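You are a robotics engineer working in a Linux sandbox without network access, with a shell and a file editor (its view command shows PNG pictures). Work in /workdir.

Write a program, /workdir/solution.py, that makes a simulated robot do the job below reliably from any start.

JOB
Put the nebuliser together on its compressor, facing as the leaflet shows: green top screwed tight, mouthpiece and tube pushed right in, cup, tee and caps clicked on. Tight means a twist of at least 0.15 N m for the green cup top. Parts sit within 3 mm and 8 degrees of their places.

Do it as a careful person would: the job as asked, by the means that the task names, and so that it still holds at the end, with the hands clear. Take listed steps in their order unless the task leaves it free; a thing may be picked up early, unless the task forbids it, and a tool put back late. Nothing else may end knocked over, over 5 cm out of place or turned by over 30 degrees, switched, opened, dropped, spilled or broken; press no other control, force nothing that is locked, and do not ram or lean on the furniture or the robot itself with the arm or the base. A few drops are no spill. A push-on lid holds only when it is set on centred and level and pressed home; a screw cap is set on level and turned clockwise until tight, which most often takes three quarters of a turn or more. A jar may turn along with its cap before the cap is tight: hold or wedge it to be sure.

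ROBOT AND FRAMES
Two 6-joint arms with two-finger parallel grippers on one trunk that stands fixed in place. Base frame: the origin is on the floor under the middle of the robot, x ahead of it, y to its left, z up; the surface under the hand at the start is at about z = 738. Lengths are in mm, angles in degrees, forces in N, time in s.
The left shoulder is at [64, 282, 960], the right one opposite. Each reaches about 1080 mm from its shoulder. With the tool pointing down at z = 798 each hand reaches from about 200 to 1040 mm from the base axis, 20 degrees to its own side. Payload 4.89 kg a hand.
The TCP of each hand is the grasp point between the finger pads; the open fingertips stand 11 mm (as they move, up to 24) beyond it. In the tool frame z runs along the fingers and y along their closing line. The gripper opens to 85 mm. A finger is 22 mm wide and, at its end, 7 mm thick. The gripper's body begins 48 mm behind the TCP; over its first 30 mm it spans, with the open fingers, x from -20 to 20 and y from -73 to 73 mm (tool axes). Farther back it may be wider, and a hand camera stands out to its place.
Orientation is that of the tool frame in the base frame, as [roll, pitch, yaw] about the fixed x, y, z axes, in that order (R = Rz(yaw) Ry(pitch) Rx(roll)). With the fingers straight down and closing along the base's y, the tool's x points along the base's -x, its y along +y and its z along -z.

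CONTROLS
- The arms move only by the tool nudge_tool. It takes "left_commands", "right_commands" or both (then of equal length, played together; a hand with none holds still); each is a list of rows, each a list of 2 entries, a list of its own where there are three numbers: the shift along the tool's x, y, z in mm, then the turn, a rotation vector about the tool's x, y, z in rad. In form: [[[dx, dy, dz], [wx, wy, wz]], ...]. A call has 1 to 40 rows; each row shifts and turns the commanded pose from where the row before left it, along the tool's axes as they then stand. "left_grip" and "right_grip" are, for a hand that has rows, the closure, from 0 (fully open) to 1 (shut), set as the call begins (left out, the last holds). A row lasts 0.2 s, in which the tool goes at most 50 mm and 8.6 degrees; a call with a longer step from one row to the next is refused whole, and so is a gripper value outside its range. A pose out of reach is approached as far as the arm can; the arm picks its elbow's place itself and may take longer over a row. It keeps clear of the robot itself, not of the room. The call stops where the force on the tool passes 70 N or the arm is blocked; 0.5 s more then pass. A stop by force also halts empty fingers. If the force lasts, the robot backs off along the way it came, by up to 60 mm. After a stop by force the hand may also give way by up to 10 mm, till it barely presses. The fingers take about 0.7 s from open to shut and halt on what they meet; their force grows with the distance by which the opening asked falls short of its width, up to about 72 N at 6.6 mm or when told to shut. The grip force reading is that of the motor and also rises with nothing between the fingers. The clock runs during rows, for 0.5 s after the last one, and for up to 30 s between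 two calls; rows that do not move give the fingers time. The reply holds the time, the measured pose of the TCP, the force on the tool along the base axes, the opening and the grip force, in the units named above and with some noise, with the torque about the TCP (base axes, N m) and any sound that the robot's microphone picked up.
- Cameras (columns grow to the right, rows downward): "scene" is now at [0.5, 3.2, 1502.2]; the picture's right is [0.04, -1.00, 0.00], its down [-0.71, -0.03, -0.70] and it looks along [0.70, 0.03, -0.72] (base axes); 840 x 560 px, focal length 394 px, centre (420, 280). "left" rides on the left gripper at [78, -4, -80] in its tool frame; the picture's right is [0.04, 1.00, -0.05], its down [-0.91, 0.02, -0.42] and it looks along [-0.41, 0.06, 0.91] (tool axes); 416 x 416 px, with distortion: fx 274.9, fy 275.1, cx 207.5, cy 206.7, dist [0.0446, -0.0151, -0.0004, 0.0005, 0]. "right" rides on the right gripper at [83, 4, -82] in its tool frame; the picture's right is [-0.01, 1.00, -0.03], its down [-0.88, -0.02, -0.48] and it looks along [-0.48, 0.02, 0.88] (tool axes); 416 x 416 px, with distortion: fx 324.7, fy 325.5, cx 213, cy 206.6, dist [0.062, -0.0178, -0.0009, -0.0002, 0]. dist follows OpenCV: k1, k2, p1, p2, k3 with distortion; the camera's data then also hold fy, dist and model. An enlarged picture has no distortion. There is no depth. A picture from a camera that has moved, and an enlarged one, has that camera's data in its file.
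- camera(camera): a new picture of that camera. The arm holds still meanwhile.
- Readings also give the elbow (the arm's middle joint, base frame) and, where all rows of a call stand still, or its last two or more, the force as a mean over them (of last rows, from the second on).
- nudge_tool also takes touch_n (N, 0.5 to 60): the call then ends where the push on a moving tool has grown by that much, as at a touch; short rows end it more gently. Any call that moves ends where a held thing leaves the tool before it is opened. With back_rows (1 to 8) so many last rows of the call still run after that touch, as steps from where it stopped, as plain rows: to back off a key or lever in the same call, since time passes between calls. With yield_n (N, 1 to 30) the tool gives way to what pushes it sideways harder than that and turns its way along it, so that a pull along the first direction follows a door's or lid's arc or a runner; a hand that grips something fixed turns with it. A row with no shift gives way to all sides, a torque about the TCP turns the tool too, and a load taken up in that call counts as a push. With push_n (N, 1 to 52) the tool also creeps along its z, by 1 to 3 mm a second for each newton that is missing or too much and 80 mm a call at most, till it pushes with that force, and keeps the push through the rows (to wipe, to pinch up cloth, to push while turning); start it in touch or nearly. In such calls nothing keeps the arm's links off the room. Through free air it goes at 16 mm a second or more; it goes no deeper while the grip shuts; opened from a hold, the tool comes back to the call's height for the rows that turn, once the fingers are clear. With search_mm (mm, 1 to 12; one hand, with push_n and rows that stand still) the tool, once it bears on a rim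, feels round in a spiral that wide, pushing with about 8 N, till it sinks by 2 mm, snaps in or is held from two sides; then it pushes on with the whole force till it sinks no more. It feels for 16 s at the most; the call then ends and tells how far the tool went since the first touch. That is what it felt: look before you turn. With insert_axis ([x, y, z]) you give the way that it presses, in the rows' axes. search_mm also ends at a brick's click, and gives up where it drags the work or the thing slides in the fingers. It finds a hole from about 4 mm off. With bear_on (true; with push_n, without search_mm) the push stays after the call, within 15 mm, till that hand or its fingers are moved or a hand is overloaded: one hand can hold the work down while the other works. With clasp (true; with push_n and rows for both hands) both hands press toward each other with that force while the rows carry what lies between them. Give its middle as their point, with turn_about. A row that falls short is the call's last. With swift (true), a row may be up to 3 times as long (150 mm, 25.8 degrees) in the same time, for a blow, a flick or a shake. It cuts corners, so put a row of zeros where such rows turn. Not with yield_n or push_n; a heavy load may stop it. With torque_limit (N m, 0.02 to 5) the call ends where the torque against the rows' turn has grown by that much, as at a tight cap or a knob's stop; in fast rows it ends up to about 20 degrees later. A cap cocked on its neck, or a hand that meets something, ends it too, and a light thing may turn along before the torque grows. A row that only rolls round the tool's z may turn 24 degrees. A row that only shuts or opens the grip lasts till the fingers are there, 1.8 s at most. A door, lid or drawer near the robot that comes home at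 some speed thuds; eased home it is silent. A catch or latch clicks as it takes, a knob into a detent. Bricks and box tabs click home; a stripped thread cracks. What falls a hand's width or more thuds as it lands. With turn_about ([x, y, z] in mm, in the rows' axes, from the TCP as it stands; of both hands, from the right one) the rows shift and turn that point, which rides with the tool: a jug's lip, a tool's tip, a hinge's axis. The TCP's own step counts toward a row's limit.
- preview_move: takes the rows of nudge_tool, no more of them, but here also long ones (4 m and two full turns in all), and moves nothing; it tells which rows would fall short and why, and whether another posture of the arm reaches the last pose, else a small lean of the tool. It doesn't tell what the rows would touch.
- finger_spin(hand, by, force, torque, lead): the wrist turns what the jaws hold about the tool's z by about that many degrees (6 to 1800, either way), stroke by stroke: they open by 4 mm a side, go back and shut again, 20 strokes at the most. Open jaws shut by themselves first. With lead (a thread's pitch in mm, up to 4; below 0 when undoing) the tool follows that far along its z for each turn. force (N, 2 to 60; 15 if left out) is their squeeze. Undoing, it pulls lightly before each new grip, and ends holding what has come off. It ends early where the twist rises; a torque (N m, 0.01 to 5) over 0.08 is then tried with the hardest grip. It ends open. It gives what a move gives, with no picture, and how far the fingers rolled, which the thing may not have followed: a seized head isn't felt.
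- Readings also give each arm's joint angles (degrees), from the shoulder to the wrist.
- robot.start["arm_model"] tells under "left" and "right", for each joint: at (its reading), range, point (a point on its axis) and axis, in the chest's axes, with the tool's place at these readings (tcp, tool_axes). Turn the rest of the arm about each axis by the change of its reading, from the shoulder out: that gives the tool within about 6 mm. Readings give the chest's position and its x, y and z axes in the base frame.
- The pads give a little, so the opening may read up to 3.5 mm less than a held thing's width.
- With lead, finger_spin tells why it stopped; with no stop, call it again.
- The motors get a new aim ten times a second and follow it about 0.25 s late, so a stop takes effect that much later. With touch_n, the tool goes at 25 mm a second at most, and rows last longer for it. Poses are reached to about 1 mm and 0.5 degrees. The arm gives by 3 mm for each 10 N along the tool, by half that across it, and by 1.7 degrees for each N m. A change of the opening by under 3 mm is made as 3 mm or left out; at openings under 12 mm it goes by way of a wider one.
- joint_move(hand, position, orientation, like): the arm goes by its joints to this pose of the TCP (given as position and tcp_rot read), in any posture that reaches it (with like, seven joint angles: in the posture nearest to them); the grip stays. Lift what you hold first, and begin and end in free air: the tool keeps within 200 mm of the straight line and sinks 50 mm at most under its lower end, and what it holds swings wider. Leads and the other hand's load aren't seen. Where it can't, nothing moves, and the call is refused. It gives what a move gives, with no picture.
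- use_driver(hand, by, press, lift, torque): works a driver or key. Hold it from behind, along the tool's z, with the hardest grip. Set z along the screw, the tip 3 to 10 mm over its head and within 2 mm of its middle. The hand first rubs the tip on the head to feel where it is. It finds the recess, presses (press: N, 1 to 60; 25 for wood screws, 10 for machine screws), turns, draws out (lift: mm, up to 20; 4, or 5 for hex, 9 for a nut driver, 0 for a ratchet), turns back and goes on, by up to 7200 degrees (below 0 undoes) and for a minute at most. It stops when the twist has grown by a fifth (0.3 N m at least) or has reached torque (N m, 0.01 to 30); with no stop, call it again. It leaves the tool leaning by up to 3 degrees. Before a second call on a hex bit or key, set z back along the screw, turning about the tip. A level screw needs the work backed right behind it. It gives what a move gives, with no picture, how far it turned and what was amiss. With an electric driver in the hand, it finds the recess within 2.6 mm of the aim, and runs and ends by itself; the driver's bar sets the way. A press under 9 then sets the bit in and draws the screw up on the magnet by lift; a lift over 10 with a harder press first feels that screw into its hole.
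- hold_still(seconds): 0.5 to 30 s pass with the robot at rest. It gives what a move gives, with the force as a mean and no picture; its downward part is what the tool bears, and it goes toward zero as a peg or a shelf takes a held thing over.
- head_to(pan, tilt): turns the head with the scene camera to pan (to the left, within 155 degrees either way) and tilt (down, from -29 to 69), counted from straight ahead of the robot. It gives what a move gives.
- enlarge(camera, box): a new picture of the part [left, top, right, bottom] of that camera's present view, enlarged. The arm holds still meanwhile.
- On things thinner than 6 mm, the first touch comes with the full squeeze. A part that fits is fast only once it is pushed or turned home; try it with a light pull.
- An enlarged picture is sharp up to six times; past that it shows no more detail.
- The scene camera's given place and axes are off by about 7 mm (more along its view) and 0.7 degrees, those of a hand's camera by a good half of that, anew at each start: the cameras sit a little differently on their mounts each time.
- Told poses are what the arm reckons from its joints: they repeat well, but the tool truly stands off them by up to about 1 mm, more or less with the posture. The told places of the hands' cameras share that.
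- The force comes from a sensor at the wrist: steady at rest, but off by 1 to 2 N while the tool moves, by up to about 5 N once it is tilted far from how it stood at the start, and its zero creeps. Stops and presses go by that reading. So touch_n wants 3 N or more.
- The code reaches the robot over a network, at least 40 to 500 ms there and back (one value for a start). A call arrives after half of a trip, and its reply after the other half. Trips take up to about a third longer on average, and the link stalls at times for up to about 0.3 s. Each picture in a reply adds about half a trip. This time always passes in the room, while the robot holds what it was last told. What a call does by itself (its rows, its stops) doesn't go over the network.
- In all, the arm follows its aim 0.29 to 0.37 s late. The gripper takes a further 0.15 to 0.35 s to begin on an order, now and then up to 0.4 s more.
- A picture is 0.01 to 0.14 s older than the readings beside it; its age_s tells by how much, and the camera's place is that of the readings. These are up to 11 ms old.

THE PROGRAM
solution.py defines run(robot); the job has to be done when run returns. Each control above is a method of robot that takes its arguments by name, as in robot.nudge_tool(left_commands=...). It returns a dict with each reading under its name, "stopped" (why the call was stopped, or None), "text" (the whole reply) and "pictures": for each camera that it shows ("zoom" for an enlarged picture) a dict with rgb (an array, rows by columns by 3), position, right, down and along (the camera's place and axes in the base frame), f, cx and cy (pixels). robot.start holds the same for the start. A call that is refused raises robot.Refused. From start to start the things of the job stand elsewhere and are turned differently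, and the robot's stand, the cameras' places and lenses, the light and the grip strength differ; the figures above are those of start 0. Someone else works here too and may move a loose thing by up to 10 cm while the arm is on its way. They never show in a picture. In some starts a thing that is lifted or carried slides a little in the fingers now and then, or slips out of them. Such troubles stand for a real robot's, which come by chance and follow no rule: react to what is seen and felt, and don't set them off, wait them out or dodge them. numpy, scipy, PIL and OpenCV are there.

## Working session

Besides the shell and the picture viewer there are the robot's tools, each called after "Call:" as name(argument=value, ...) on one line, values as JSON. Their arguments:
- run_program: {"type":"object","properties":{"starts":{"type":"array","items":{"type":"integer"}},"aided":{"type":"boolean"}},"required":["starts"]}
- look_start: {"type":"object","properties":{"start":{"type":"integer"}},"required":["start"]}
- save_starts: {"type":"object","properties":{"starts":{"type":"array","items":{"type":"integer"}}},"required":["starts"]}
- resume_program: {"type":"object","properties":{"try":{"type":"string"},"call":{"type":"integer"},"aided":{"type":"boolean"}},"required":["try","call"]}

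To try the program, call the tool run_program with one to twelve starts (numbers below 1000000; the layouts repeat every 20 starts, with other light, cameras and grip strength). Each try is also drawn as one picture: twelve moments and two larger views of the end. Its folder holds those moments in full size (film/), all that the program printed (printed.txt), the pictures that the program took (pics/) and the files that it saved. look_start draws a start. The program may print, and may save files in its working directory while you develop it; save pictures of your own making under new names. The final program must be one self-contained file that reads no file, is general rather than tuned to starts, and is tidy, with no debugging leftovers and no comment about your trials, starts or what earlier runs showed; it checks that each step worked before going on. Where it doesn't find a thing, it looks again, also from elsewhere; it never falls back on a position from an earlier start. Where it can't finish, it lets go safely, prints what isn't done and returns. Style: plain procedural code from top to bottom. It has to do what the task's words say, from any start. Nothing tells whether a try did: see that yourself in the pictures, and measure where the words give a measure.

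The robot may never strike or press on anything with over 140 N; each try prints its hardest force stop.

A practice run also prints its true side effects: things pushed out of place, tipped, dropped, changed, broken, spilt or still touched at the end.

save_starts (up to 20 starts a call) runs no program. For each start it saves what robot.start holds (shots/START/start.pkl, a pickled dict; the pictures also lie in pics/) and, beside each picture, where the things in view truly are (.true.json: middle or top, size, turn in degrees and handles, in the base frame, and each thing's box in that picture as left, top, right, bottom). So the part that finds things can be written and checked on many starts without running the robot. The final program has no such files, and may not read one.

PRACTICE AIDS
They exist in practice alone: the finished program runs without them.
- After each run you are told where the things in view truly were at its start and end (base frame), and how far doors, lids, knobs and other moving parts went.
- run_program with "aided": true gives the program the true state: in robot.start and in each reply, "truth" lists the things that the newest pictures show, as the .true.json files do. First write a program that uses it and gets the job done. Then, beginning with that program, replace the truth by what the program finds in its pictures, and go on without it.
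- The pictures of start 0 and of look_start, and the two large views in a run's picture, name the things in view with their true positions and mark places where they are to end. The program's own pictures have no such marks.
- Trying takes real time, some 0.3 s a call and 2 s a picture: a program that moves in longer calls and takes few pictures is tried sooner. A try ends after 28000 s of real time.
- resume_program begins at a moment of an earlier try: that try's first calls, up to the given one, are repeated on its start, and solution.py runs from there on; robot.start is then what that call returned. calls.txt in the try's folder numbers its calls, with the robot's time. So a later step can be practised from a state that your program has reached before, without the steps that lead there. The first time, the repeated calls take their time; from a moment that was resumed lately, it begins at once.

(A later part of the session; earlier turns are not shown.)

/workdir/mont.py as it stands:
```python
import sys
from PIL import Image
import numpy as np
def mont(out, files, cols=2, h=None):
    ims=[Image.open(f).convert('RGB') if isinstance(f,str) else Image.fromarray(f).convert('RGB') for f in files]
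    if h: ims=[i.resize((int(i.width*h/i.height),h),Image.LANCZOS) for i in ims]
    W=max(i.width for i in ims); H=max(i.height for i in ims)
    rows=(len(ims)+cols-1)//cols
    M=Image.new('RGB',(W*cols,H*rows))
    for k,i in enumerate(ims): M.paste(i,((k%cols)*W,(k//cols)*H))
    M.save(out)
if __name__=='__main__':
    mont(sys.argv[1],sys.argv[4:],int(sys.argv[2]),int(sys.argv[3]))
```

```bash
cd /workdir && cat dev/p3_find.py
```

```text
# ---------------------------------------------------------------- finding things

def overview():
    """One sharp picture of the whole table, joined from enlarged ones, with both arms drawn back."""
    for hand in HANDS:
        rest(hand)
    whole = call('camera', camera='scene')['pictures']['scene']
    left, top, width, height, zoom = 105, 165, 210, 140, 4
    rows = []
    for v in (top, top + height):
        tiles = []
        for u in (left, left + width, left + 2 * width):
            tile = call('enlarge', camera='scene', box=[u, v, u + width, v + height])['pictures']['zoom']['rgb']
            tiles.append(tile * np.float32(whole['rgb'][v:v + height, u:u + width].mean() / tile.mean()))
        rows.append(np.hstack(tiles))
    rgb = np.vstack(rows)
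    return as_shot('scene', dict(whole, rgb=rgb * (85 / np.median(rgb)), f=whole['f'] * zoom,
                                 cx=(whole['cx'] - left) * zoom, cy=(whole['cy'] - top) * zoom))


def covered(shot, solids):
    """The pixels that the hands and these blocks cover."""
    C, A = camera_pose(shot)
    mask = np.zeros(shot['rgb'].shape[:2], np.uint8)
    hands = [block(ball[:3], A, [0, 0, 0], ball[3] + 8) for ball in shot['balls'] if (ball[:3] - C) @ A[:, 2] > 45]
    corners = np.array([(x, y, z) for x in (-1, 1) for y in (-1, 1) for z in (-1, 1)])
    ring = np.array([turn(UP, a) @ EX for a in range(0, 360, 30)])
    for middle, axes, half, radius in hands + solids:
        points = middle + (corners[:, None] * half + ring * radius).reshape(-1, 3) @ axes.T
        cv2.fillConvexPoly(mask, cv2.convexHull(np.clip(project(shot, points), -9000, 9000).astype(np.int32)), 1)
    return mask


def on_table(points):
    """How far inside the table's edges points lie."""
    return -block_distance(job['table top'], points)


def colour_at(shot, pixels):
    return sample(shot['log'], pixels) @ np.array([[1 / 3, 1, 0], [1 / 3, -1, -1], [1 / 3, 0, 1]], np.float32)


def plan_view(shot, height, solids=()):
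    """A picture as seen from straight above on a level: each cell's colour against the table's, and if it is seen."""
    pixels = project(shot, GRID + UP * (job['table'] + height))
    inside = ((pixels > 1) & (pixels < np.array(shot['rgb'].shape[1::-1]) - 2)).all(-1)
    seen = inside & (sample(covered(shot, list(solids)), pixels) == 0)
    colour = colour_at(shot, pixels)
    if shot['camera'] not in job['table colour']:
        job['table colour'][shot['camera']] = np.median(colour[seen & (on_table(GRID) > 0)], axis=0)
    return colour - job['table colour'][shot['camera']], seen


def likeness(colour, name):
    wanted = np.array(COLOURS[name])
    tint = 0.025 + 0.3 * norm(wanted[1:])
    return np.exp(-0.5 * (((colour - wanted) / [0.3, tint, tint]) ** 2).sum(-1))


def place_pattern(cells, patches, yaws, height):
    """The level pose in which patches (weight, x, y, half x, half y, rounding) gather most from cells, and how well."""
    reach = int(max(np.hypot(abs(x) + a, abs(y) + b) + r for _, x, y, a, b, r in patches) / CELL) + 1
    steps = np.arange(-reach, reach + 1) * CELL
    around = np.stack(np.meshgrid(steps, steps, 0, indexing='ij'), -1)[:, :, 0]
    pattern = sum(weight * (block_distance(block((x, y, 0), np.eye(3), (a, b, 1), r), around) < 0)
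                  for weight, x, y, a, b, r in patches).astype(np.float32)
    results = []
    for yaw in yaws:
        turned = cv2.warpAffine(pattern, cv2.getRotationMatrix2D((reach, reach), float(yaw), 1), pattern.shape)
        sums = cv2.filter2D(cells.astype(np.float32), -1, turned, borderType=cv2.BORDER_CONSTANT)
        place = GRID.reshape(-1, 3)[sums.argmax()] + UP * (job['table'] + height)
        results.append(((place, turn(UP, yaw)), sums.max() / np.abs(pattern).sum()))
    return max(results, key=lambda result: result[1])


def marked(shot, height, name, solids=()):
    """A plan view with 1 where it has this colour, -1 where not and 0 where nothing is seen."""
    colour, seen = plan_view(shot, height, solids)
    return np.where(likeness(colour, name) > 0.3, 1, -1) * seen


def contrast(shot, channel, enough):
    """A plan view from -1 to 1 of where a cell has less or more of a colour than the cells round it."""
    colour, seen = plan_view(shot, 0)
    near, wide = (ndimage.gaussian_filter(colour[..., channel], blur / CELL) for blur in (3, 14))
    return np.clip((near - wide) / enough, -1, 1) * seen


def find_leaflet(shot):
    """The leaflet, from its bright foot on the table."""
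    (P, R), match = place_pattern(contrast(shot, 0, 0.06) * (on_table(GRID) > 40),
                                  [(1, 6, 0, 6, 205, 0), (-1, -10, 0, 10, 205, 0)], range(-20, 21), 0)
    if match > 0.5:
        R = R @ turn(EY, 35)
        job['room']['leaflet'] = block(P + R @ [2, 0, 158], R, [4, 210, 162])


def find_room(shot):
    """The table, which is bluer than all round it, the walls beside it, the potted plant and the leaflet."""
    patches = [(sign, 0, 612 - 12 * sign, 400, 11, 0) for sign in (1, -1)]
    patches += [(sign / 3, 0, 20 * sign - 625, 400, 19, 0) for sign in (1, -1)]
    patches += [(sign, 12 * sign - 428, 0, 11, 550, 0) for sign in (1, -1)]
    (P, R), _ = place_pattern(contrast(shot, 2, 0.008), patches, range(-15, 16), 0)
    job['table top'] = block(P, R, [425, 612, 2000])
    job['room']['table'] = block(P - UP * 50, R, [1500, 1500, 50])
    job['room']['side wall'] = block(P + R @ [0, 712, 0], R, [1500, 100, 900])
    job['room']['back wall'] = block(P + R @ [525, 0, 0], R, [100, 1500, 900])
    colour, seen = plan_view(shot, 30)
    (P, R), match = place_pattern((colour[..., 1] > 0.22) & seen & (on_table(GRID) > 0), [(1, 0, 0, 0, 0, 45)], [0], 30)
    if match > 0.35:
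        job['room']['plant'] = block(P + UP * 90, R, [0, 0, 120], 62)
    find_leaflet(shot)


def standing_about():
    return [job['room'][name] for name in ('leaflet', 'plant') if name in job['room']]


def spot_compressor(shot):
    """The compressor's pose from the dark marks on its white top."""
    s = job['scale']
    x, y = CASE_MIDDLE[:2] * s
    patches = [(1.5, x, y, 82 * s, 53 * s, 8), (-0.5, x, y, 98 * s, 69 * s, 8), (-3, 0, 0, 0, 0, 18 * s),
               (-6, *SOCKET_AT[:2] * s, 0, 0, 13 * s), (-1, -15 * s, 49 * s, 29 * s, 13 * s, 0)]
    height = 2 * CASE_HALF[2] * s
    (P, R), match = place_pattern(marked(shot, height + 5, 'paper', standing_about()), patches,
                                  range(0, 360, 3), height)
    if match < 0.3:
        raise Setback('the compressor is not seen')
    return P, R


def find_compressor(scene):
    """Spot the compressor, and take pictures of its top from all round with both hands' cameras."""
    move_compressor(spot_compressor(scene))
    shots = []
    for hand in HANDS:
        move_compressor(spot_compressor(look_from(hand, on_compressor(25, 25, 0), 420, 0, -20, 380)))
        shots.append(close_up(hand, on_compressor(25, 25, 0), 210))
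        shots += [look_from(hand, on_compressor(25, 25, 0), 190, *view)
                  for view in ((-80, -10, 170), (0, 30, 190), (80, 15, 330))]
        rest(hand)
    return shots


def set_cameras_true(scene):
    """Measure the compressor, which also gives the kit's scale, the table's height and the cameras' errors."""
    if calibrate(find_compressor(scene), [7] * 5 + [5] * 4 + [3] * 4 + [2, 2, 1.5, 1.5, 1, 1, 0.7, 0.5, 0.4, 0.4]) < 0.5:
        raise Setback('the compressor is not measured well')
    job['table'] = job['poses']['compressor'][0][2] - 2 * CASE_HALF[2] * job['scale']
    C, A = camera_pose(scene)
    job['camera error']['scene'][3:] += rotvec(swing(spot_compressor(scene)[0] - C,
                                                     job['poses']['compressor'][0] - C)) @ A


def edge_maps(shot, point, half):
    """How strong the edges are in eight directions round a point, at a pixel a mm."""
    per_mm = shot['f'] / norm(point - camera_pose(shot)[0])
    steps = np.arange(-half, half + 1) * per_mm
    pixels = project(shot, point) + np.stack(np.meshgrid(steps, steps), -1)
    down, right = np.gradient(sample(cv2.GaussianBlur(shot['log'], (0, 0), 0.4 * per_mm), pixels), axis=(0, 1))
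    rise = np.array([norm(right * np.cos(a) + down * np.sin(a)) for a in np.arange(8) * np.pi / 8])
    rise = np.maximum(rise - 1.5 * np.roll(rise, 4, 0), 0)
    return ndimage.gaussian_filter(rise / (rise + 0.06), (0, 0.8, 0.8)), pixels[0, 0], per_mm


def points_of(name, pose):
    return job['shapes'][name]['rims'][:, 0] @ pose[1].T * job['scale'] + pose[0]


def set_on(name, R, point):
    """The pose of a part that rests with its middle over point."""
    P = point - middle_of(name, (0, R))
    return P + UP * (point[2] - points_of(name, (P, R))[:, 2].min()), R


def resting_turns(name):
    for tip in RESTING[name]:
        every = {'tube': 5, 'mouthpiece': 8}.get(name, 12)
        yaws = range(0, 360, every) if tip % 180 else range(0, 180, every) if name in ('tee', 'cover') else [0]
        yield from (turn(UP, yaw) @ turn(EX, tip) for yaw in yaws)


def colour_share(name, pose, shots):
    middle = middle_of(name, pose)
    points = middle + (points_of(name, pose) - middle) * 0.75
    return np.mean([likeness(colour_at(shot, project(shot, points)[None]) - job['table colour'][shot['camera']], name)
                    for shot in shots])


def recognise(name, shots, point, reach):
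    """The pose of a part that rests within reach of point, and the share of its edges that the pictures show."""
    maps = [edge_maps(shot, point, int(reach + size_of(name)[0] + 25)) for shot in shots]
    steps = np.arange(-reach, reach + 1, 1.5)
    offsets = np.stack(np.meshgrid(steps, steps, (0, 4)[:len(shots)]), -1).reshape(-1, 3)
    guesses = []
    for R in resting_turns(name):
        P, score = set_on(name, R, point)[0], 0
        for shot, (strength, corner, per_mm) in zip(shots, maps):
            X, T, weight = (a[::2] for a in outline(job['shapes'][name], (camera_pose(shot)[0] - P) @ R / job['scale']))
            X = X @ R.T * job['scale'] + P
            along = project(shot, X + T @ R.T) - project(shot, X)
            direction = np.round(np.arctan2(along[:, 0], -along[:, 1]) * 8 / np.pi).astype(int) % 8
            stride = [1, strength.shape[2]]
            cells = np.round((project(shot, X) - corner) / per_mm).astype(int) @ stride + direction * strength[0].size
            moves = np.round((project(shot, point + offsets) - project(shot, point)) / per_mm).astype(int) @ stride
            score = score + strength.take(moves[:, None] + cells, mode='clip') @ weight / (weight.sum() + 10)
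        guesses.append((score.max(), (P + offsets[score.argmax()], R)))
    fits = [fit(name, pose, shots, firm=np.full(6, 0.01) if len(shots) > 1 else LEVEL)
            for _, pose in sorted(guesses, key=lambda guess: -guess[0])[:3 * len(shots)]]
    pose, share = max(fits, key=lambda result: result[1])
    return pose, share * min(colour_share(name, pose, shots) / 0.25, 1)


def candidates(name, shot):
    """The places on the table where a picture has edges and the part's colour, the likeliest first."""
    length, radius = size_of(name)
    known = [(middle, axes, half + 3, r) for thing, pose in job['poses'].items() if thing not in (name, 'rack')
             for middle, axes, half, r in blocks_of(thing, pose)]
    colour, seen = plan_view(shot, 14, known + standing_about())
    seen &= on_table(GRID) > 15
    edges = np.minimum(norm(np.concatenate(np.gradient(colour, axis=(0, 1)), -1)) / 0.1, 1) ** 2 * seen
    blur = 0.3 * np.sqrt(2 * radius * length) / CELL
    score = (ndimage.gaussian_filter(likeness(colour, name) * seen, blur)
             * np.minimum(ndimage.gaussian_filter(edges, blur), 0.5))
    for _ in range(6):
        point = GRID.reshape(-1, 3)[score.argmax()]
        if score.max() < 0.03:
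            break
        score[norm(GRID - point) < length / 2 + 15] = 0
        yield point + UP * job['table']


def nearer_hand(point):
    return 'left' if point[1] > 0 else 'right'


def two_views(hand, point, width, lean=0):
    rest(OTHER[hand])
    return [look_from(hand, point, width, yaw, lean, 190) for yaw in (-50, 45)]


def foot_of(name, pose):
    return np.r_[middle_of(name, pose)[:2], points_of(name, pose)[:, 2].min()]


def straightened(name, pose):
    """A nearly upright pose made quite so."""
    axis = pose[1][:, 2]
    if abs(axis[2]) < 0.996:
        return pose
    R = swing(axis, UP * np.sign(axis[2])) @ pose[1]
    return middle_of(name, pose) - middle_of(name, (0, R)), R


def examine(name, point, reach):
    """Look closely for a part near point, and note its pose if it is there."""
    length, radius = size_of(name)
    shots = two_views(nearer_hand(point), point + UP * 15, np.hypot(length, 2 * radius) + 2 * reach + 15)
    pose, share = recognise(name, shots, point, reach)
    if share > 0.5:
        job['poses'][name] = straightened(name, pose)
    return share > 0.5


def locate(name, shot):
    sightings = sorted((recognise(name, [shot], point, 12 + size_of(name)[0] / 4) for point in candidates(name, shot)),
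                       key=lambda sighting: -sighting[1])
    return any(share > 0.25 and examine(name, foot_of(name, pose), 18) for pose, share in sightings[:3])


def wide_view(point):
    hand = nearer_hand(point)
    rest(OTHER[hand])
    return look_from(hand, np.r_[point[:2], job['table']], 480, 0, -15, 400)


def find_rack(scene):
    a, b = RACK_HALF[:2] * job['scale']
    patches = [(2, 0, 0, a, b, 0), (-1, 0, 0, a + 10, b + 10, 0)]
    (P, R), match = place_pattern(marked(scene, 3, 'rack') * (on_table(GRID) > 30), patches, range(0, 180, 2), 0)
    if match < 0.25:
        return
    shots = two_views(nearer_hand(P), P, 220)
    guesses = [(P + UP * lift, R @ turn(UP, yaw)) for yaw, lift in ((0, 0), (180, 0), (0, RACK_HEIGHT - 3))]
    spreads = (12, 12, 8, 8, 5, 5, 3, 2, 1, 0.7, 0.5)
    (P, R), _ = max((fit('rack', pose, shots, spreads, LEVEL) for pose in guesses), key=lambda result: result[1])
    job['poses']['rack'] = (P + UP * 3, R @ turn(EX, 180)) if P[2] > job['table'] + 5 else (P, R)


def lookouts():
    """Places to look down on for what the head doesn't see: round the compressor, then all over the table."""
    middle, (P, R) = blocks_of('compressor', job['poses']['compressor'])[0][0], job['table top'][:2]
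    return ([middle + turn(UP, a) @ EX * 130 for a in (0, 90, -90)]
            + [P + R @ [x, y, 0] for x in (120, -180) for y in (0, 330, -330)])


def take_stock(scene):
    """Find each loose part, or make sure that it still lies where it did."""
    missing = []
    for name in (name for name in COLOURS if name in SEATS and name not in job['done']):
        if name in job['poses']:
            point = foot_of(name, job['poses'][name])
            if started(name) or recognise(name, [scene], point, 20)[1] > 0.55 or examine(name, point, 18):
                continue
            del job['poses'][name]
        if not locate(name, scene):
            missing.append(name)
    for point in lookouts():
        if missing:
            with suppress(Setback):
                shot = wide_view(point)
                missing = [name for name in missing if not locate(name, shot)]
    for name in missing:
        examine(name, on_compressor(*CASE_MIDDLE[:2], 0), 85)


def on_compressor(*point):
    P, R = job['poses']['compressor']
    return P + R @ point * job['scale']


def move_compressor(pose):
    """Note a new pose of the compressor, and move what sits on it along."""
    for name in [name for name in SEATS if started(name)]:
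        job['poses'][name] = compose(pose, compose(inverse(job['poses']['compressor']), job['poses'][name]))
    job['poses']['compressor'] = pose


def follow_compressor(shots):
    """Measure the compressor anew, together with what sits on it."""
    job['shapes']['compressor'] = make_shape('compressor', [name for name in SEATS if started(name)])
    pose, share = max((fit('compressor', job['poses']['compressor'], shots, spreads, LEVEL)
                       for spreads in (FINE, (3, 3, 2, 2) + FINE, COARSE)), key=lambda result: result[1])
    job['in place'] = share > 0.45
    if not job['in place']:
        raise Setback('the compressor is not where it was')
    move_compressor(pose)


def compressor_view(hand):
    stay(hand, 1)
    point = on_compressor(0, 0, 90) if 'tee' in job['done'] else on_compressor(25, 20, 25)
    shot = close_up(hand, point, 130 if 'tee' in job['done'] else 210)
    shot['balls'] = np.vstack([shot['balls']] + [load_balls(side, tool_pose(side)) for side in HANDS])
    return shot


def seat_of(name):
    P, R = local_seat(name)
    return compose(job['poses']['compressor'], (P * job['scale'], R))


def started(name):
    """Whether a part sits on its seat, at least part of the way."""
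    if name in job['done'] or name not in job['poses']:
        return name in job['done']
    P, R = compose(inverse(seat_of(name)), job['poses'][name])
    return norm(P[:2]) < 4 and -12 < P[2] < SEATS[name][1] - 2 and angle(R[:, 2], UP) < 9
```

```bash
cd /workdir && cat dev/p4_hand.py dev/p5_run.py
```

```text
# ---------------------------------------------------------------- choosing a grip

def lean_of(R):
    return angle(R[:, 2], -UP)


def strain(hand, pose):
    """How awkward a pose is for an arm."""
    away = (pose[0] - job['arm'][hand]['base']) * [1, 1, 0]
    return 0.2 * lean_of(pose[1]) + 0.015 * angle(pose[1][:, 1], np.cross(UP, away)) + 0.01 * norm(away)


def grips(name):
    """Ways to close the fingers on a part as it lies: the tool's axes, the width and the points to cover."""
    P, R = job['poses'][name]
    for closing, width, a, b in HOLDS[name]:
        stretch = P + np.linspace(a, b, 25) @ R.T * job['scale']
        across = unit(np.cross(R[:, 2], UP + EX * 0.01)) if closing is None else R @ closing
        for y, roll, lean in product((across, -across), range(-90, 90, 15) if closing is None else [0],
                                     (0, 12, -12, 24, -24, 36, -36, 44, -44, 52, -52, 60, -60)):
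            T = turn(R[:, 2], roll) @ turn(y, lean) @ tool_axes(y * y[2] - UP, y)
            if lean_of(T) < 62 and abs(T[2, 1]) < 0.55:
                yield T, width * job['scale'], stretch


def bites(T, width, stretch, floors):
    """Places for the fingertips that stay above the floors (normal, level), with their merit, the best first."""
    length, along, z = norm(stretch[-1] - stretch[0]), unit(stretch[-1] - stretch[0]), T[:, 2]
    middle = stretch.mean(0)
    stations = np.arange(-(length // 6) - 1, length // 6 + 2) * 3
    tips = (middle + stations[:, None, None] * along + np.array([[7.5], [5], [2.5]]) * z).reshape(-1, 3)
    for up, level in floors:
        lacking = level + 1.8 + 11 * abs(T[:, 0] @ up) + (width / 2 + 12) * abs(T[:, 1] @ up) - tips @ up
        tips -= z * np.maximum(lacking, 0)[:, None] / max(-z @ up, 0.1)
    q = (stretch - tips[:, None]) @ T
    inset = np.minimum(14 - np.abs(q[..., 0]), np.minimum(-q[..., 2], 37 + q[..., 2]))
    hold = np.clip(inset / 6, 0, 1).mean(1) * length
    merits = 10 * np.log(np.clip(hold, 0.1, min(0.7 * length, 22))) - 0.1 * norm(tips - middle)
    distinct = {tuple(np.round(tips[i])): (merits[i], tips[i]) for i in np.argsort(-merits) if hold[i] > 1.2}
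    return list(distinct.values())


def room_for(hand, name, pose, gap, but=()):
    """The clearance of the hand at a part and on its ways in and out, as far as it matters."""
    room = 8
    for there in (pose, backed(pose, 20), backed(pose, 50), shifted(pose, UP * 25), shifted(pose, UP * 60)):
        room = min(room, clearance(hand, there, gap, (name, 'table') + but))
        if room < 1:
            break
    return room


def braces(hand, name):
    """Grasps on the end of the tee's pipe that is opposite a part's seat, the easiest first, with the room they need."""
    out, width = seat_of(name)[1][:, 2], PIPE_WIDTH * job['scale']
    point, across = on_compressor(-27 * SIDEWAYS[name], 0, SEATS[name][0]), np.cross(out, UP)
    found = []
    for roll, (lean, side) in product((0, 20, -20, 40, -40, 60, -60),
                                      ((0, -1), (15, -1), (30, -1), (45, -1), (60, -1), (60, 1), (75, 1))):
        T = turn(out, roll) @ turn(across, lean) @ tool_axes(-UP, across * side)
        grasp = backed((point, T), tip_reach(width) - 7)
        if all(clearance(hand, backed(grasp, back), width + 10, (name,)) > 2 for back in (0, 25, 50)):
            balls = arm_balls(hand, grasp, width + 10)
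            way_in = [balls[balls[:, 3] > 15] + np.r_[UP * rise - T[:, 2] * 50, 0] for rise in (0, 70, 140)]
            found.append((grasp, np.vstack([balls] + way_in)))
    return sorted(found, key=lambda option: strain(hand, option[0]))


def plan(name, goals, seating):
    """The best way (hand, grasp, width, goal) to take a part to one of the poses that goals(tool axes) gives."""
    pose = job['poses'][name]
    points, options = points_of(name, pose), []
    most_lean = 62 if not seating else 2 if name == 'top' else 26
    under = tuple(part for part in job['done'] if seating and name not in SIDEWAYS and
                  norm((seat_of(part)[0] - seat_of(name)[0])[:2]) < 5)
    for T, width, stretch in grips(name):
        ends = [(goal, (goal[0], goal[1] @ pose[1].T @ T)) for goal in goals(T)]
        ends = [(goal, tool) for goal, tool in ends if lean_of(tool[1]) < most_lean]
        if not ends:
            continue
        up = pose[1] @ ends[0][0][1][2]
        floors = [(UP, points[:, 2].min())]
        if not seating or name not in SIDEWAYS:
            floors.append((up, (points @ up).min() + seating * SUNK.get(name, 0) * job['scale']))
        places = bites(T, width, stretch, floors)[:30 if name in SIDEWAYS else 2]
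        for hand in HANDS:
            easiest = sorted(ends, key=lambda end: strain(hand, end[1]))[:12]
            cost = strain(hand, (pose[0], T)) + strain(hand, easiest[0][1])
            cost += 3 * sum(side == hand and norm(rotvec(axes.T @ pose[1].T @ T)) < 0.7 for side, axes in job['failed'])
            options += [(merit - cost, hand, backed((tip, T), tip_reach(width)), width, easiest) for merit, tip in places]
    helpers = {hand: braces(OTHER[hand], name) for hand in HANDS if seating and name in SIDEWAYS}
    best, best_merit = None, -np.inf
    for merit, hand, grasp, width, ends in sorted(options, key=lambda option: -option[0]):
        if merit <= best_merit:
            break
        room = room_for(hand, name, grasp, width + 10)
        merit -= 1.5 * (8 - room)
        for goal, _ in ends if room >= 1 and merit > best_merit else []:
            tool = compose(goal, compose(inverse(pose), grasp))
            hover = shifted(tool, goal[1][:, 2] * 40 * seating + UP * 60)
            if posture(hand, hover) and room_for(hand, name, tool, width + 10, under) >= 1:
                between = max([0] + [ball_gap(balls, arm_balls(hand, tool, width + 10))
                                     for _, balls in helpers[hand]]) if helpers else 50
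                if between > 35 and merit - 0.3 * max(50 - between, 0) > best_merit:
                    best, best_merit = (hand, grasp, width, goal), merit - 0.3 * max(50 - between, 0)
                break
    return best


def free_spot(name, near):
    """A roomy place on the table that both hands reach well."""
    spots = GRID[::10, ::10].reshape(-1, 3) + UP * job['table']
    room = np.minimum(room_left(spots + UP * 10, obstacles((name, 'table'))), 130) + np.minimum(on_table(spots), 170)
    return spots[np.argmax(room - 0.3 * norm(spots[:, :2] - [540, np.clip(near[1], -150, 150)]))]


def laid_down(name, R, T, tip, spot):
    """Poses on spot for a part now turned R in a tool turned T, with its axis tip degrees from upright."""
    heading = unit((R[:, 2] - 0.01 * T[:, 2]) * [1, 1, 0] + EX * 1e-6)
    R = swing(R[:, 2], UP * np.cos(np.radians(tip)) + heading * np.sin(np.radians(tip))) @ R
    P = set_on(name, R, spot)[0] - spot
    return [compose((spot, turn(UP, yaw)), (P, R)) for yaw in range(0, 360, 30)]


def resting_tip(name, R):
    tip = min(RESTING[name], key=lambda tip: abs(tip - angle(R[:, 2], UP)))
    return {'mouthpiece': 101, 'tube': 90}.get(name, tip)


def plan_seating(name):
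    P, R = seat_of(name)
    seats = [(P, R @ turn(UP, a)) for a in range(0, 360, 180 if name in FACING else 15)]
    return plan(name, lambda T: seats, True)


def plan_righting(name):
    """A way to put a part on a free spot, a quarter turn nearer to upright."""
    P, R = job['poses'][name]
    spot, tip = free_spot(name, P), resting_tip(name, R)
    if name in SIDEWAYS or tip == 0:
        return None
    return plan(name, lambda T: laid_down(name, R, T, 90 if tip > 110 else 0, spot), False)


def plan_fetching(name):
    """A way to put a part on a free spot as it lies, turned so that the work on it can go on from there."""
    P, R = job['poses'][name]
    goals = []
    for goal in laid_down(name, R, pointing_down(), resting_tip(name, R), free_spot(name, P)):
        job['poses'][name] = goal
        if plan_seating(name) or plan_righting(name):
            goals.append(goal)
    job['poses'][name] = P, R
    way = plan(name, lambda T: goals, False)
    if not way:
        raise Setback(f'no hand can get at the {name}')
    return way


# ---------------------------------------------------------------- handling

def part_view(hand, name, pose):
    length, radius = size_of(name)
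    stay(hand, 1)
    return close_up(hand, middle_of(name, pose), np.hypot(length, 2 * radius) + 30)


def close_on(hand, name, grasp, width):
    """Feel the way in from just behind a grasp, and close the fingers there."""
    tare(hand)
    glide(hand, backed(grasp, 2), 5, touch_n=5)
    if norm(felt(hand)) < 5 and norm(tool_pose(hand)[0] - grasp[0]) < 7:
        settle(hand, grasp)
        set_gap(hand, width - (6.5 if name in SIDEWAYS else 5.5))
        if -4 < reading(hand, 'finger_gap') - width < 2.5:
            return
        set_gap(hand, width + 10)
    glide(hand, backed(grasp, 50))
    raise Setback(f'the fingers got no hold of the {name}')


def take(name, hand, grasp, width):
    """Take hold of a part, and measure how it sits in the fingers."""
    job['trying'] = [(hand, job['poses'][name][1].T @ grasp[1])]
    rest(OTHER[hand])
    set_gap(hand, width + 10)
    travel(hand, backed(grasp, 50))
    pose = job['poses'].pop(name)
    seen, share = fit(name, pose, [part_view(hand, name, pose)], FINE, LEVEL)
    if share < 0.45:
        raise Setback(f'the {name} is not where it was')
    close_on(hand, name, shifted(grasp, middle_of(name, seen) - middle_of(name, pose)), width)
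    freedom = (LEVEL, np.eye(3)) if abs(pose[1][2, 2]) > 0.996 else (PINCHED, grasp[1])
    job['held'][hand] = name, compose(inverse(tool_pose(hand)), seen)
    seen, _ = fit(name, seen, [part_view(hand, name, seen)], FINE, *freedom)
    job['held'][hand] = name, compose(inverse(tool_pose(hand)), seen)


def has_slid(hand):
    """Whether the held part has shifted much in the fingers. Its place in them is taken anew if another fits better."""
    name, in_hand = job['held'][hand]
    shots = [part_view(hand, name, compose(tool_pose(hand), in_hand))]
    tool = tool_pose(hand)
    pose = compose(tool, in_hand)
    seen, share = pose, fit(name, pose, shots, FINE[-1:])[1]
    for spreads, firm in ((FINE, PINCHED), (COARSE, SLID)):
        other, better = fit(name, pose, shots, spreads, firm, tool[1])
        if better > share + 0.1:
            seen, share = other, better
    job['held'][hand] = name, compose(inverse(tool), seen)
    return share < 0.5 or apart(pose, seen) > 4.5


def tool_for(hand, goal):
    return compose(goal, inverse(job['held'][hand][1]))


def let_go(hand):
    ease(hand)
    if job['held'][hand]:
        name, in_hand = job['held'][hand]
        job['poses'][name], job['held'][hand] = compose(tool_pose(hand), in_hand), None
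    set_gap(hand, reading(hand, 'finger_gap') + 11)
    glide(hand, backed(job['aim'][hand], 50), 12)


def set_down(hand, goal):
    """Set the held part on the table by touch, and see how it has come to rest."""
    name = job['held'][hand][0]
    travel(hand, shifted(tool_for(hand, goal), UP * 30))
    has_slid(hand)
    glide(hand, shifted(tool_for(hand, goal), UP * 6))
    tare(hand)
    advance(hand, tool_for(hand, goal), -UP, 2.5, 5)
    let_go(hand)
    if not examine(name, foot_of(name, goal), 15):
        del job['poses'][name]
        raise Setback(f'the {name} did not stay where it was put')


def put_aside(hand):
    name, in_hand = job['held'][hand]
    P, R = compose(tool_pose(hand), in_hand)
    goals = laid_down(name, R, tool_pose(hand)[1], resting_tip(name, R), free_spot(name, P))
    set_down(hand, max(goals, key=lambda goal: 5 * room_for(hand, name, tool_for(hand, goal), None)
                       - strain(hand, tool_for(hand, goal))))


def bring(name, fussy):
    """Get a part into a hand, over the table if it has to be turned, and hold it just before its seat."""
    for _ in range(5):
        for hand in HANDS:
            rest(hand)
        way = plan_seating(name)
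        hand, grasp, width, goal = way or plan_righting(name) or plan_fetching(name)
        take(name, hand, grasp, width)
        shift(hand, UP * 40, 10)
        if way:
            break
        set_down(hand, goal)
    else:
        raise Setback(f'the {name} could not be turned the right way')
    before = UP * (SEATS[name][1] * job['scale'] + 5), seat_of(name)[1].T @ goal[1]
    out = goal[1][:, 2] * 12
    for away in [out + UP * 60, out] if name in SIDEWAYS else [UP * 50]:
        travel(hand, shifted(tool_for(hand, compose(seat_of(name), before)), away))
        if has_slid(hand) and fussy:
            raise Setback(f'the {name} slid in the fingers')
        follow_compressor([compressor_view(hand)])
    settle(hand, tool_for(hand, compose(seat_of(name), before)))
    tare(hand)
    return hand


def way_home(hand):
    """The tool's pose with the held part slid right home, and the direction of that."""
    name, in_hand = job['held'][hand]
    way = -seat_of(name)[1][:, 2]
    return shifted(tool_pose(hand), way * ((seat_of(name)[0] - compose(tool_pose(hand), in_hand)[0]) @ way)), way


def slide_on(hand):
    """Slide the held part onto its seat with a light push, feeling round if it lands on a rim."""
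    name = job['held'][hand][0]
    start, (home, way), left_over = job['aim'][hand], way_home(hand), SEATS[name][2] * job['scale']
    short = advance(hand, home, way, 7, 5)
    if short > left_over:
        short = advance(hand, home, way, 14, 5)
    if short > left_over:
        ease(hand)
        stay(hand, 5, push_n=12, search_mm=5, insert_axis=(way @ home[1]).tolist())
        short = advance(hand, *way_home(hand), 14, 5)
    if short > left_over or short < -5:
        ease(hand)
        glide(hand, shifted(start, -way * 15), 4)
        raise Setback(f'the {name} did not slide onto its seat')


def press(name):
    """Press a part home with the fingertips, till it clicks if it is of that kind."""
    gap = 28 * job['scale'] if name == 'cup' else 2
    height = size_of(name)[0] + tip_reach(gap)
    short = max(job['poses'][name][0][2] - seat_of(name)[0][2], 0)
    poses = [(hand, (seat_of(name)[0] + UP * height, pointing_down(yaw))) for hand in HANDS for yaw in range(-90, 91, 30)]
    hand, home = max(poses, key=lambda option: min(clearance(*option, gap, tuple(job['poses'])), 10) - strain(*option)
                     - 0.05 * norm(option[1][0] - job['aim'][option[0]][0]))
    rest(OTHER[hand])
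    travel(hand, backed(home, short + 30))
    set_gap(hand, gap)
    settle(hand, backed(home, short + 2))
    tare(hand)
    advance(hand, home, -UP, FIRM if name in CLICKING else 10, 6)
    ease(hand)
    shift(hand, UP * 40)


def twist(hand):
    return (reading(hand, 'wrist_torque') - job['tare'][hand][1])[2]


def roll(hand, degrees, step, **options):
    P, R = job['aim'][hand]
    angles = np.linspace(0, degrees, int(abs(degrees) / step) + 1)[1:]
    return send(hand, [(P, R @ turn(UP, a)) for a in angles] + [(P, R @ turn(UP, degrees))] * 2, **options)


def screw(hand):
    """Turn the held top clockwise, stroke by stroke, till it is down and tight."""
    width = reading(hand, 'finger_gap')
    for _ in range(36):
        if -SIDE[hand] * reading(hand, 'joint angles')[6] > 90:
            ease(hand)
            set_gap(hand, width + 12)
            roll(hand, -180, 20)
            set_gap(hand, width - 6)
        if not roll(hand, 30, 2.5, push_n=7, torque_limit=0.2)['stopped'] and twist(hand) < 0.15:
            continue
        hardest = twist(hand)
        for _ in range(10):
            if hardest < TIGHT:
                roll(hand, 1, 1)
                hardest = max(hardest, twist(hand))
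        if hardest > 0.22:
            if way_home(hand)[0][0][2] > tool_pose(hand)[0][2] - 2:
                return
            roll(hand, -60, 6)
    let_go(hand)
    raise Setback('the top did not get tight')


def brace(hand, name):
    """Hold the tee, clear of the other hand, so that the compressor can't slide or tip when a part is pushed in."""
    width = PIPE_WIDTH * job['scale']
    other = arm_balls(OTHER[hand], way_home(OTHER[hand])[0], 40)
    set_gap(hand, width + 10)
    for grasp, _ in sorted(braces(hand, name), key=lambda option: -min(ball_gap(option[1], other), 42)):
        if route(hand, backed(grasp, 50)):
            travel(hand, backed(grasp, 50))
            return close_on(hand, 'tee', grasp, width)
    raise Setback('no hand can hold the tee')


def push_in(hand, again):
    """Push the held part right into the tee while the other hand holds against it."""
    brace(OTHER[hand], job['held'][hand][0])
    job['bracing'] = {OTHER[hand]: tool_pose(OTHER[hand])[0]}
    try:
        if not again:
            slide_on(hand)
        if advance(hand, *way_home(hand), 28, 5) > 1.5 or again:
            advance(hand, *way_home(hand), FIRM, 5)
        ease(hand)
    finally:
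        job['bracing'] = {}
        let_go(OTHER[hand])
        rest(OTHER[hand])


def inspect(name):
    """See that a part sits in its place."""
    point = middle_of(name, seat_of(name))
    hand = min(HANDS, key=lambda hand: norm(job['aim'][hand][0] - point))
    shots = two_views(hand, point, 200, 10)
    follow_compressor(shots)
    (P, R), (home, axes) = job['poses'][name], seat_of(name)
    out = axes[:, 2]
    fits = [fit(name, (home + out * short, swing(R[:, 2], out) @ R), shots, firm=SEATED, axes=axes)
            for short in (0, (P - home) @ out)]
    loose, share = fit(name, (P, R), shots)
    pose, share = max(fits + [(loose, share - 0.1)], key=lambda result: result[1])
    if share < 0.4:
        del job['poses'][name]
        raise Setback(f'the {name} is not seen on its seat')
    job['poses'][name] = straightened(name, pose)
    P, R = compose(inverse(seat_of(name)), pose)
    if P[2] > 1.8 or norm(middle_of(name, pose) - middle_of(name, seat_of(name))) > 2.7 or angle(R[:, 2], UP) > 6:
        raise Setback(f'the {name} is not right home')


# ---------------------------------------------------------------- the job

def begin(robot):
    job.clear()
    job.update({'robot': robot, 'readings': robot.start, 'scale': 1.0, 'table': 738.0, 'measured': False,
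                'in place': True, 'snaps': 0, 'bracing': {}, 'failed': [],
                'poses': {}, 'done': [], 'held': dict.fromkeys(HANDS), 'tare': {}, 'table colour': {},
                'camera error': {camera: np.zeros(6) for camera in HANDS + ('scene',)}})
    job['table top'] = block(EX * 600, np.eye(3), [200, 350, 2000])
    job['room'] = {'table': block(UP * (job['table'] - 50), np.eye(3), [1500, 1500, 50])}
    job['shapes'] = {name: make_shape(name) for name in [*SEATS, 'compressor', 'rack']}
    job['shapes']['built'] = job['shapes']['compressor']
    job['arm'] = {hand: arm_lengths(hand) for hand in HANDS}
    job['aim'] = {hand: tool_pose(hand) for hand in HANDS}
    job['lens'] = {camera: as_shot(camera, picture) for camera, picture in robot.start['pictures'].items()}
    job['mount'] = {hand: compose(inverse(tool_pose(hand)), job['lens'][hand]['told']) for hand in HANDS}


def survey():
    """Empty the hands and see where everything is."""
    for hand in HANDS:
        if job['held'][hand]:
            put_aside(hand)
    scene = overview()
    if not job['measured']:
        find_room(scene)
        set_cameras_true(scene)
        find_room(scene)
        if 'leaflet' in job['room']:
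            middle, axes, half, _ = job['room']['leaflet']
            find_leaflet(wide_view(middle - axes[:, 2] * half[2] - EX * 40))
        find_rack(scene)
        job['measured'] = True
    elif not job['in place']:
        follow_compressor(find_compressor(scene))
    take_stock(scene)


def put_on(name, fussy):
    snaps, again = job['snaps'], started(name)
    if name == 'top' or name in SIDEWAYS:
        if again:
            way = plan(name, lambda T: [job['poses'][name]], True)
            if not way:
                raise Setback(f'no hand can get at the {name}')
            take(name, *way[:3])
        hand = way[0] if again else bring(name, fussy)
        if name in SIDEWAYS:
            push_in(hand, again)
        else:
            slide_on(hand)
            screw(hand)
        let_go(hand)
    else:
        if not again:
            hand = bring(name, fussy)
            slide_on(hand)
            let_go(hand)
        if again or name in CLICKING and job['snaps'] == snaps:
            press(name)
    inspect(name)
    job['done'].append(name)
    job['shapes']['built'] = make_shape('compressor', job['done'])


def run(robot):
    begin(robot)
    call('head_to', pan=0, tilt=48)
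    for name in SEATS:
        job['failed'] = []
        for attempt in range(8):
            job['trying'] = []
            try:
                if attempt or not job['measured']:
                    survey()
                if name not in job['poses']:
                    raise Setback(f'the {name} is not found')
                put_on(name, attempt < 3)
                break
            except (Setback, robot.Refused) as setback:
                print(f'{name}: {setback}')
                job['failed'] += job['trying']
        if name not in job['done']:
            break
    for hand in HANDS:
        with suppress(Setback, robot.Refused):
            if job['held'][hand]:
                put_aside(hand)
        with suppress(Setback, robot.Refused):
            rest(hand)
    left = [name for name in SEATS if name not in job['done']]
    print('Not put on: ' + ', '.join(left) if left else 'The nebuliser is put together.')
```

```bash
cd /workdir && cat dev/dbg.py dev/off.py; cat /tmp/t4.py /tmp/t5.py; cat ed.py; nproc
```

```text
# ---- development only
import sys, pickle, time as _time
np.set_printoptions(precision=2,suppress=True,linewidth=170)
TN={'felt filter':'filter','blue jet baffle':'baffle','filter cover':'cover','orange valve cap':'cap','nebuliser cup':'cup','green cup top':'top','white tee piece':'tee','mouthpiece':'mouthpiece','ribbed tube':'tube','nebuliser compressor':'compressor'}
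STD=('stops so far','left_','right_','time_s','chest','head pan','left joints','right joints')
def extra(r): return ' | '.join(l for l in r['text'].split('\n') if not l.startswith(STD))
def rep(tag,hand,r):
    print(tag,reading(hand,'position'),'F',reading(hand,'wrist_force'),'T',reading(hand,'wrist_torque'),'gap',reading(hand,'finger_gap'),reading(hand,'finger_force'),'::',extra(r))
def dump(fn):
    pickle.dump({k:v for k,v in job.items() if k not in('robot','shapes')},open(fn,'wb'))

_send=send
def send(hand,poses,**o):
    r=_send(hand,poses,**o)
    d=tool_pose(hand)[0]-poses[-1][0]
    if not o and norm(d)>4 and len(poses)>3 and sys._getframe(1).f_code.co_name=='travel': print('OFF',hand,len(poses),d,np.degrees(rotvec(tool_pose(hand)[1]@poses[-1][1].T)),r[hand+'_joint angles'],extra(r))
    return r
def resume(robot,fn):
    import sys; sys.stdout=open('log.txt','w',buffering=1)
    job.update(pickle.load(open(fn,'rb'))); job['robot']=robot
    job['shapes'] = {name: make_shape(name) for name in [*SECTIONS, 'compressor']}; job['shapes']['built']=make_shape('compressor',job['done'])
    call('hold_still',seconds=.5); job['aim']={h:tool_pose(h) for h in HANDS}

SAVED=[]
def slim(s): return {k:(np.clip(v,0,255).astype('u1') if k=='rgb' else v) for k,v in s.items() if k!='log'}
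def fat(s): return dict(s,log=cv2.GaussianBlur(np.log(s['rgb'].astype(np.float32) + 20), (0, 0), 1.0))
def tilt_yaw(R): return round(angle(R[:,2],UP)),round(np.degrees(np.arctan2(R[1,0],R[0,0])))
def wrap(fn,after):
    f=globals()[fn]
    def g(*a,**k):
        t=_time.process_time(); r=f(*a,**k); after(r,_time.process_time()-t,*a,**k); return r
    globals()[fn]=g
def _rec(r,t,name,shots,point,reach):
    print('   rec',name,shots[0]['camera'],len(shots),point.round(),'->',middle_of(name,r[0]).round(1),tilt_yaw(r[0][1]),'%.2f col %.2f %.1fs'%(r[1],colour_share(name,r[0],shots),t))
    if len(shots)>1: SAVED.append(('rec',name,[slim(s) for s in shots],point,reach,r))
wrap('recognise',_rec)
wrap('overview',lambda r,t:SAVED.append(('scene',slim(r))))
wrap('wide_view',lambda r,t,p:SAVED.append(('wide',slim(r))))
def _cal(r,t,shots,sp): print('cal %.2f %.1fs'%(r,t),'%.4f'%job['scale'],job['poses']['compressor'][0],*[job['camera error'][h]*[1,1,1,57,57,57] for h in HANDS]); SAVED.append(('cal',[slim(s) for s in shots]))
wrap('calibrate',_cal)

def _sv(tag,shots): SAVED.append((tag,job['readings']['time_s'],[slim(s) for s in shots]))
def _rel(name,pose):
    P,R=compose(inverse(seat_of(name)),pose); return '%s ax %s yaw %.1f'%(P.round(1),np.degrees(R[:2,2]).round(1),(np.degrees(np.arctan2(R[1,0],R[0,0]))+90)%180-90)
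def _fit(r,t,name,pose,shots,*a,**k):
    import sys; f=sys._getframe(2); who=f.f_code.co_name
    if who[0]=='<' and f.f_back: who=f.f_back.f_code.co_name
    if who in('recognise','<module>'): return
    h=shots[0]['camera']; A=tool_pose(h)[1] if name in SEATS and h!='scene' else np.eye(3)
    print('   fit',who,name,'d',((r[0][0]-pose[0])@A).round(1),np.degrees(rotvec(r[0][1]@pose[1].T)@A).round(1),'%.2f'%r[1],_rel(name,r[0]) if who=='inspect' else '')
    SAVED.append(('fit',who,name,pose,r,[slim(s) for s in shots],job['readings']['time_s'],list(job['done']),job['poses']['compressor'],A))
wrap('fit',_fit)
NC=[0]; TR={}
def truths():
    if 'compressor' not in TR: return ''
    c=TR['compressor']
    return 'comp %s %s '%(c['centre'],c.get('yaw'))+' '.join('%s:%s'%(n,(TR[n].get('yaw',0)-c.get('yaw',0))%360) for n in job['done'] if n in TR and n in('cover','cup','top','tee','mouthpiece'))
def _call(r,t,c,**k):
    NC[0]+=1
    for x in r.get('truth') or []: TR[TN.get(x['name'],x['name'])]=x
    if c=='nudge_tool' and extra(r).strip(): print('   !',NC[0],extra(r)[:200])
wrap('call',_call)
def _plan(r,t,name,goals,seating):
    if sys._getframe(3).f_code.co_name=='plan_fetching' and sys._getframe(2).f_code.co_name!='plan_fetching': return
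    if not r: return print('  plan',name,seating,'none %.1fs'%t)
    h,g,wd,goal=r; ih=compose(inverse(job['poses'][name]),backed(g,-tip_reach(wd)))
    print('  plan',NC[0],name,'seat' if seating else 'transfer',h,'lean %.0f>%.0f'%(lean_of(g[1]),lean_of(goal[1]@ih[1])),'tip',ih[0].round(1),'room %.1f'%room_for(h,name,g,wd+10))
wrap('plan',_plan)
wrap('close_on',lambda r,t,h,n,g,w:print('  grip',n,'%.1f'%(reading(h,'finger_gap')-w),reading(h,'finger_force')))
wrap('advance',lambda r,t,h,g,way,most,b:print('  adv',NC[0],most,'short %.1f F %.1f aside %.1f'%(r,-felt(h)@way,norm(np.cross(felt(h),way)))))
wrap('roll',lambda r,t,h,d,s,**k:print('    roll',d,'T %.2f z %.1f'%(twist(h),tool_pose(h)[0][2]-way_home(h)[0][0][2]),felt(h).round(1)))
wrap('brace',lambda r,t,h,p:print('  brace',h,tool_pose(h)[1][:,2]@job['poses']['compressor'][1],felt(h)))
wrap('hold_against',lambda r,t:[print('      push',((seat_of(n)[0]-compose(tool_pose(OTHER[h]),ih)[0])@seat_of(n)[1]).round(1),(felt(OTHER[h])@seat_of(n)[1]).round(),'brace',((tool_pose(h)[0]-p)@seat_of(n)[1]).round(1),(felt(h)@seat_of(n)[1]).round()) for h,p in job['bracing'].items() for n,ih in [job['held'][OTHER[h]]]])
wrap('put_on',lambda r,t,n,f:(print('DONE',n,NC[0],job['readings']['time_s'],truths()),dump(f'job_{n}.pkl')))
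_run=run
def run(robot):
    import sys; sys.stdout=open('log.txt','w',buffering=1)
    try: _run(robot)
    finally:
        job['saved']=SAVED; dump('job.pkl')
        sys.__stdout__.write(''.join(l for l in open('log.txt') if l.split(':')[0] in SEATS or l.startswith(('Not','The'))))
import pickle,json,time,sys
sys.path.insert(0,'/workdir')
from mont import mont
for f in 'p0_head p1_arm p2_fit p3_find p4_hand p5_run dbg'.split(): exec(compile(open(f'/workdir/dev/{f}.py').read(),f,'exec'))
class Fake: pass
def load(s):
    r=Fake(); r.start=pickle.load(open(f'/workdir/shots/{s}/start.pkl','rb')); begin(r)
    T={}
    for c in('scene','right','left'):
        for t in json.load(open(f'/workdir/shots/{s}/pics/000_{c}.true.json'))['things']: T[TN.get(t['name'],t['name'])]=t
    return T
def yaw_of(R): return np.degrees(np.arctan2(R[1,0],R[0,0]))
exec(open('/workdir/dev/off.py').read())
j=pickle.load(open('runs/016_start0/job.pkl','rb')); P,R=j['poses']['compressor']; print(yaw_of(R),R.T@(np.array([735,-4,804])-P)/j['scale'])
def setup(s):
    T=load(s); t=T['compressor']; job['table']=t['foot_top_z'][0]; job['scale']=sc=(t['foot_top_z'][1]-t['foot_top_z'][0])/90.3
    find_room(job['lens']['scene']); R=turn(UP,t['yaw'])
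    job['poses']['compressor']=np.r_[t['centre'][:2],job['table']+70*sc]-R@[24.3,4,0]*sc,R
    job['aim']={h:resting_pose(h) for h in HANDS}
    return T
if __name__=='__main__':
  for s in range(20):
    setup(s)
    for n in list(SEATS)[:7]: job['poses'][n]=seat_of(n); job['done'].append(n)
    o=[]
    for n in SIDEWAYS:
        job['poses'][n]=set_on(n,turn(UP,40)@turn(EX,101 if n!='tube' else 90),free_spot(n,np.zeros(3)))
        sys.stdout=open('/dev/null','w'); t=time.time(); w=plan_seating(n); sys.stdout=sys.__stdout__
        o+=[n,[len(braces(h,n)) for h in HANDS]]
        if w:
            h,g,wd,goal=w; tool=compose(goal,compose(inverse(job['poses'][n]),g)); ih=compose(inverse(job['poses'][n]),backed(g,-tip_reach(wd)))
            gaps=[ball_gap(b,arm_balls(h,tool,wd+10)) for _,b in braces(OTHER[h],n)]
            o+=[h,'lean %.0f cam %.1f z %.0f'%(lean_of(tool[1]),tool[1][:,0]@goal[1][:,2],ih[0][2]),sum(np.array(gaps)>35),round(max(gaps)),'%.1fs'%(time.time()-t)]
        job['poses'][n]=seat_of(n); job['done'].append(n)
    print(s,round(yaw_of(job['poses']['compressor'][1])),*o)
exec(open('/workdir/dev/off.py').read())
for s in (0,8,4):
    load(s); job.update(pickle.load(open(f'runs/018_start{s}/job_cap.pkl','rb'))); job['aim']={h:resting_pose(h) for h in HANDS}
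    n='mouthpiece'; h,g,wd,goal=plan_seating(n); job['held'][h]=n,compose(inverse(g),job['poses'].pop(n)); job['aim'][h]=shifted(g,UP*40)
    job['readings'][h+'_finger_gap']=wd;job['readings'][OTHER[h]+'_finger_gap']=38
    t=tool_for(h,goal); o=goal[1][:,2]
    print(s,h,posture(h,g)[0].round(),[None if posture(h,p) is None else posture(h,p)[0].round() for p in (t,shifted(t,o*34),shifted(t,o*34+UP*60))])
    job['aim'][h]=shifted(t,o*22); other=arm_balls(h,t,40); k=OTHER[h]
    for gr,b in braces(k,n):
        if ball_gap(b,other)>30: print('  ',(gr[1][:,2]).round(2),round(ball_gap(b,other)),[round(clearance(k,p)) for p in (gr,backed(gr,50),shifted(backed(gr,50),UP*60),shifted(backed(gr,50),UP*130))],bool(route(k,backed(gr,50))),posture(k,gr)[0].round())
def rep(p,*pairs):
    p='/workdir/dev/'+p+'.py'; s=open(p).read()
    for a,b in zip(pairs[::2],pairs[1::2]):
        assert s.count(a)==1,(s.count(a),a); s=s.replace(a,b)
    open(p,'w').write(s)
def fn(p,name,new):
    import re
    p='/workdir/dev/'+p+'.py'; s=open(p).read(); a=s.index('\ndef '+name+'(')+1
    m=re.search(r'\n\n\n(?=\S|$)',s[a:]); b=a+m.end() if m else len(s)
    open(p,'w').write(s[:a]+(new.strip('\n')+'\n\n\n' if new else '')+s[b:])
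2
```

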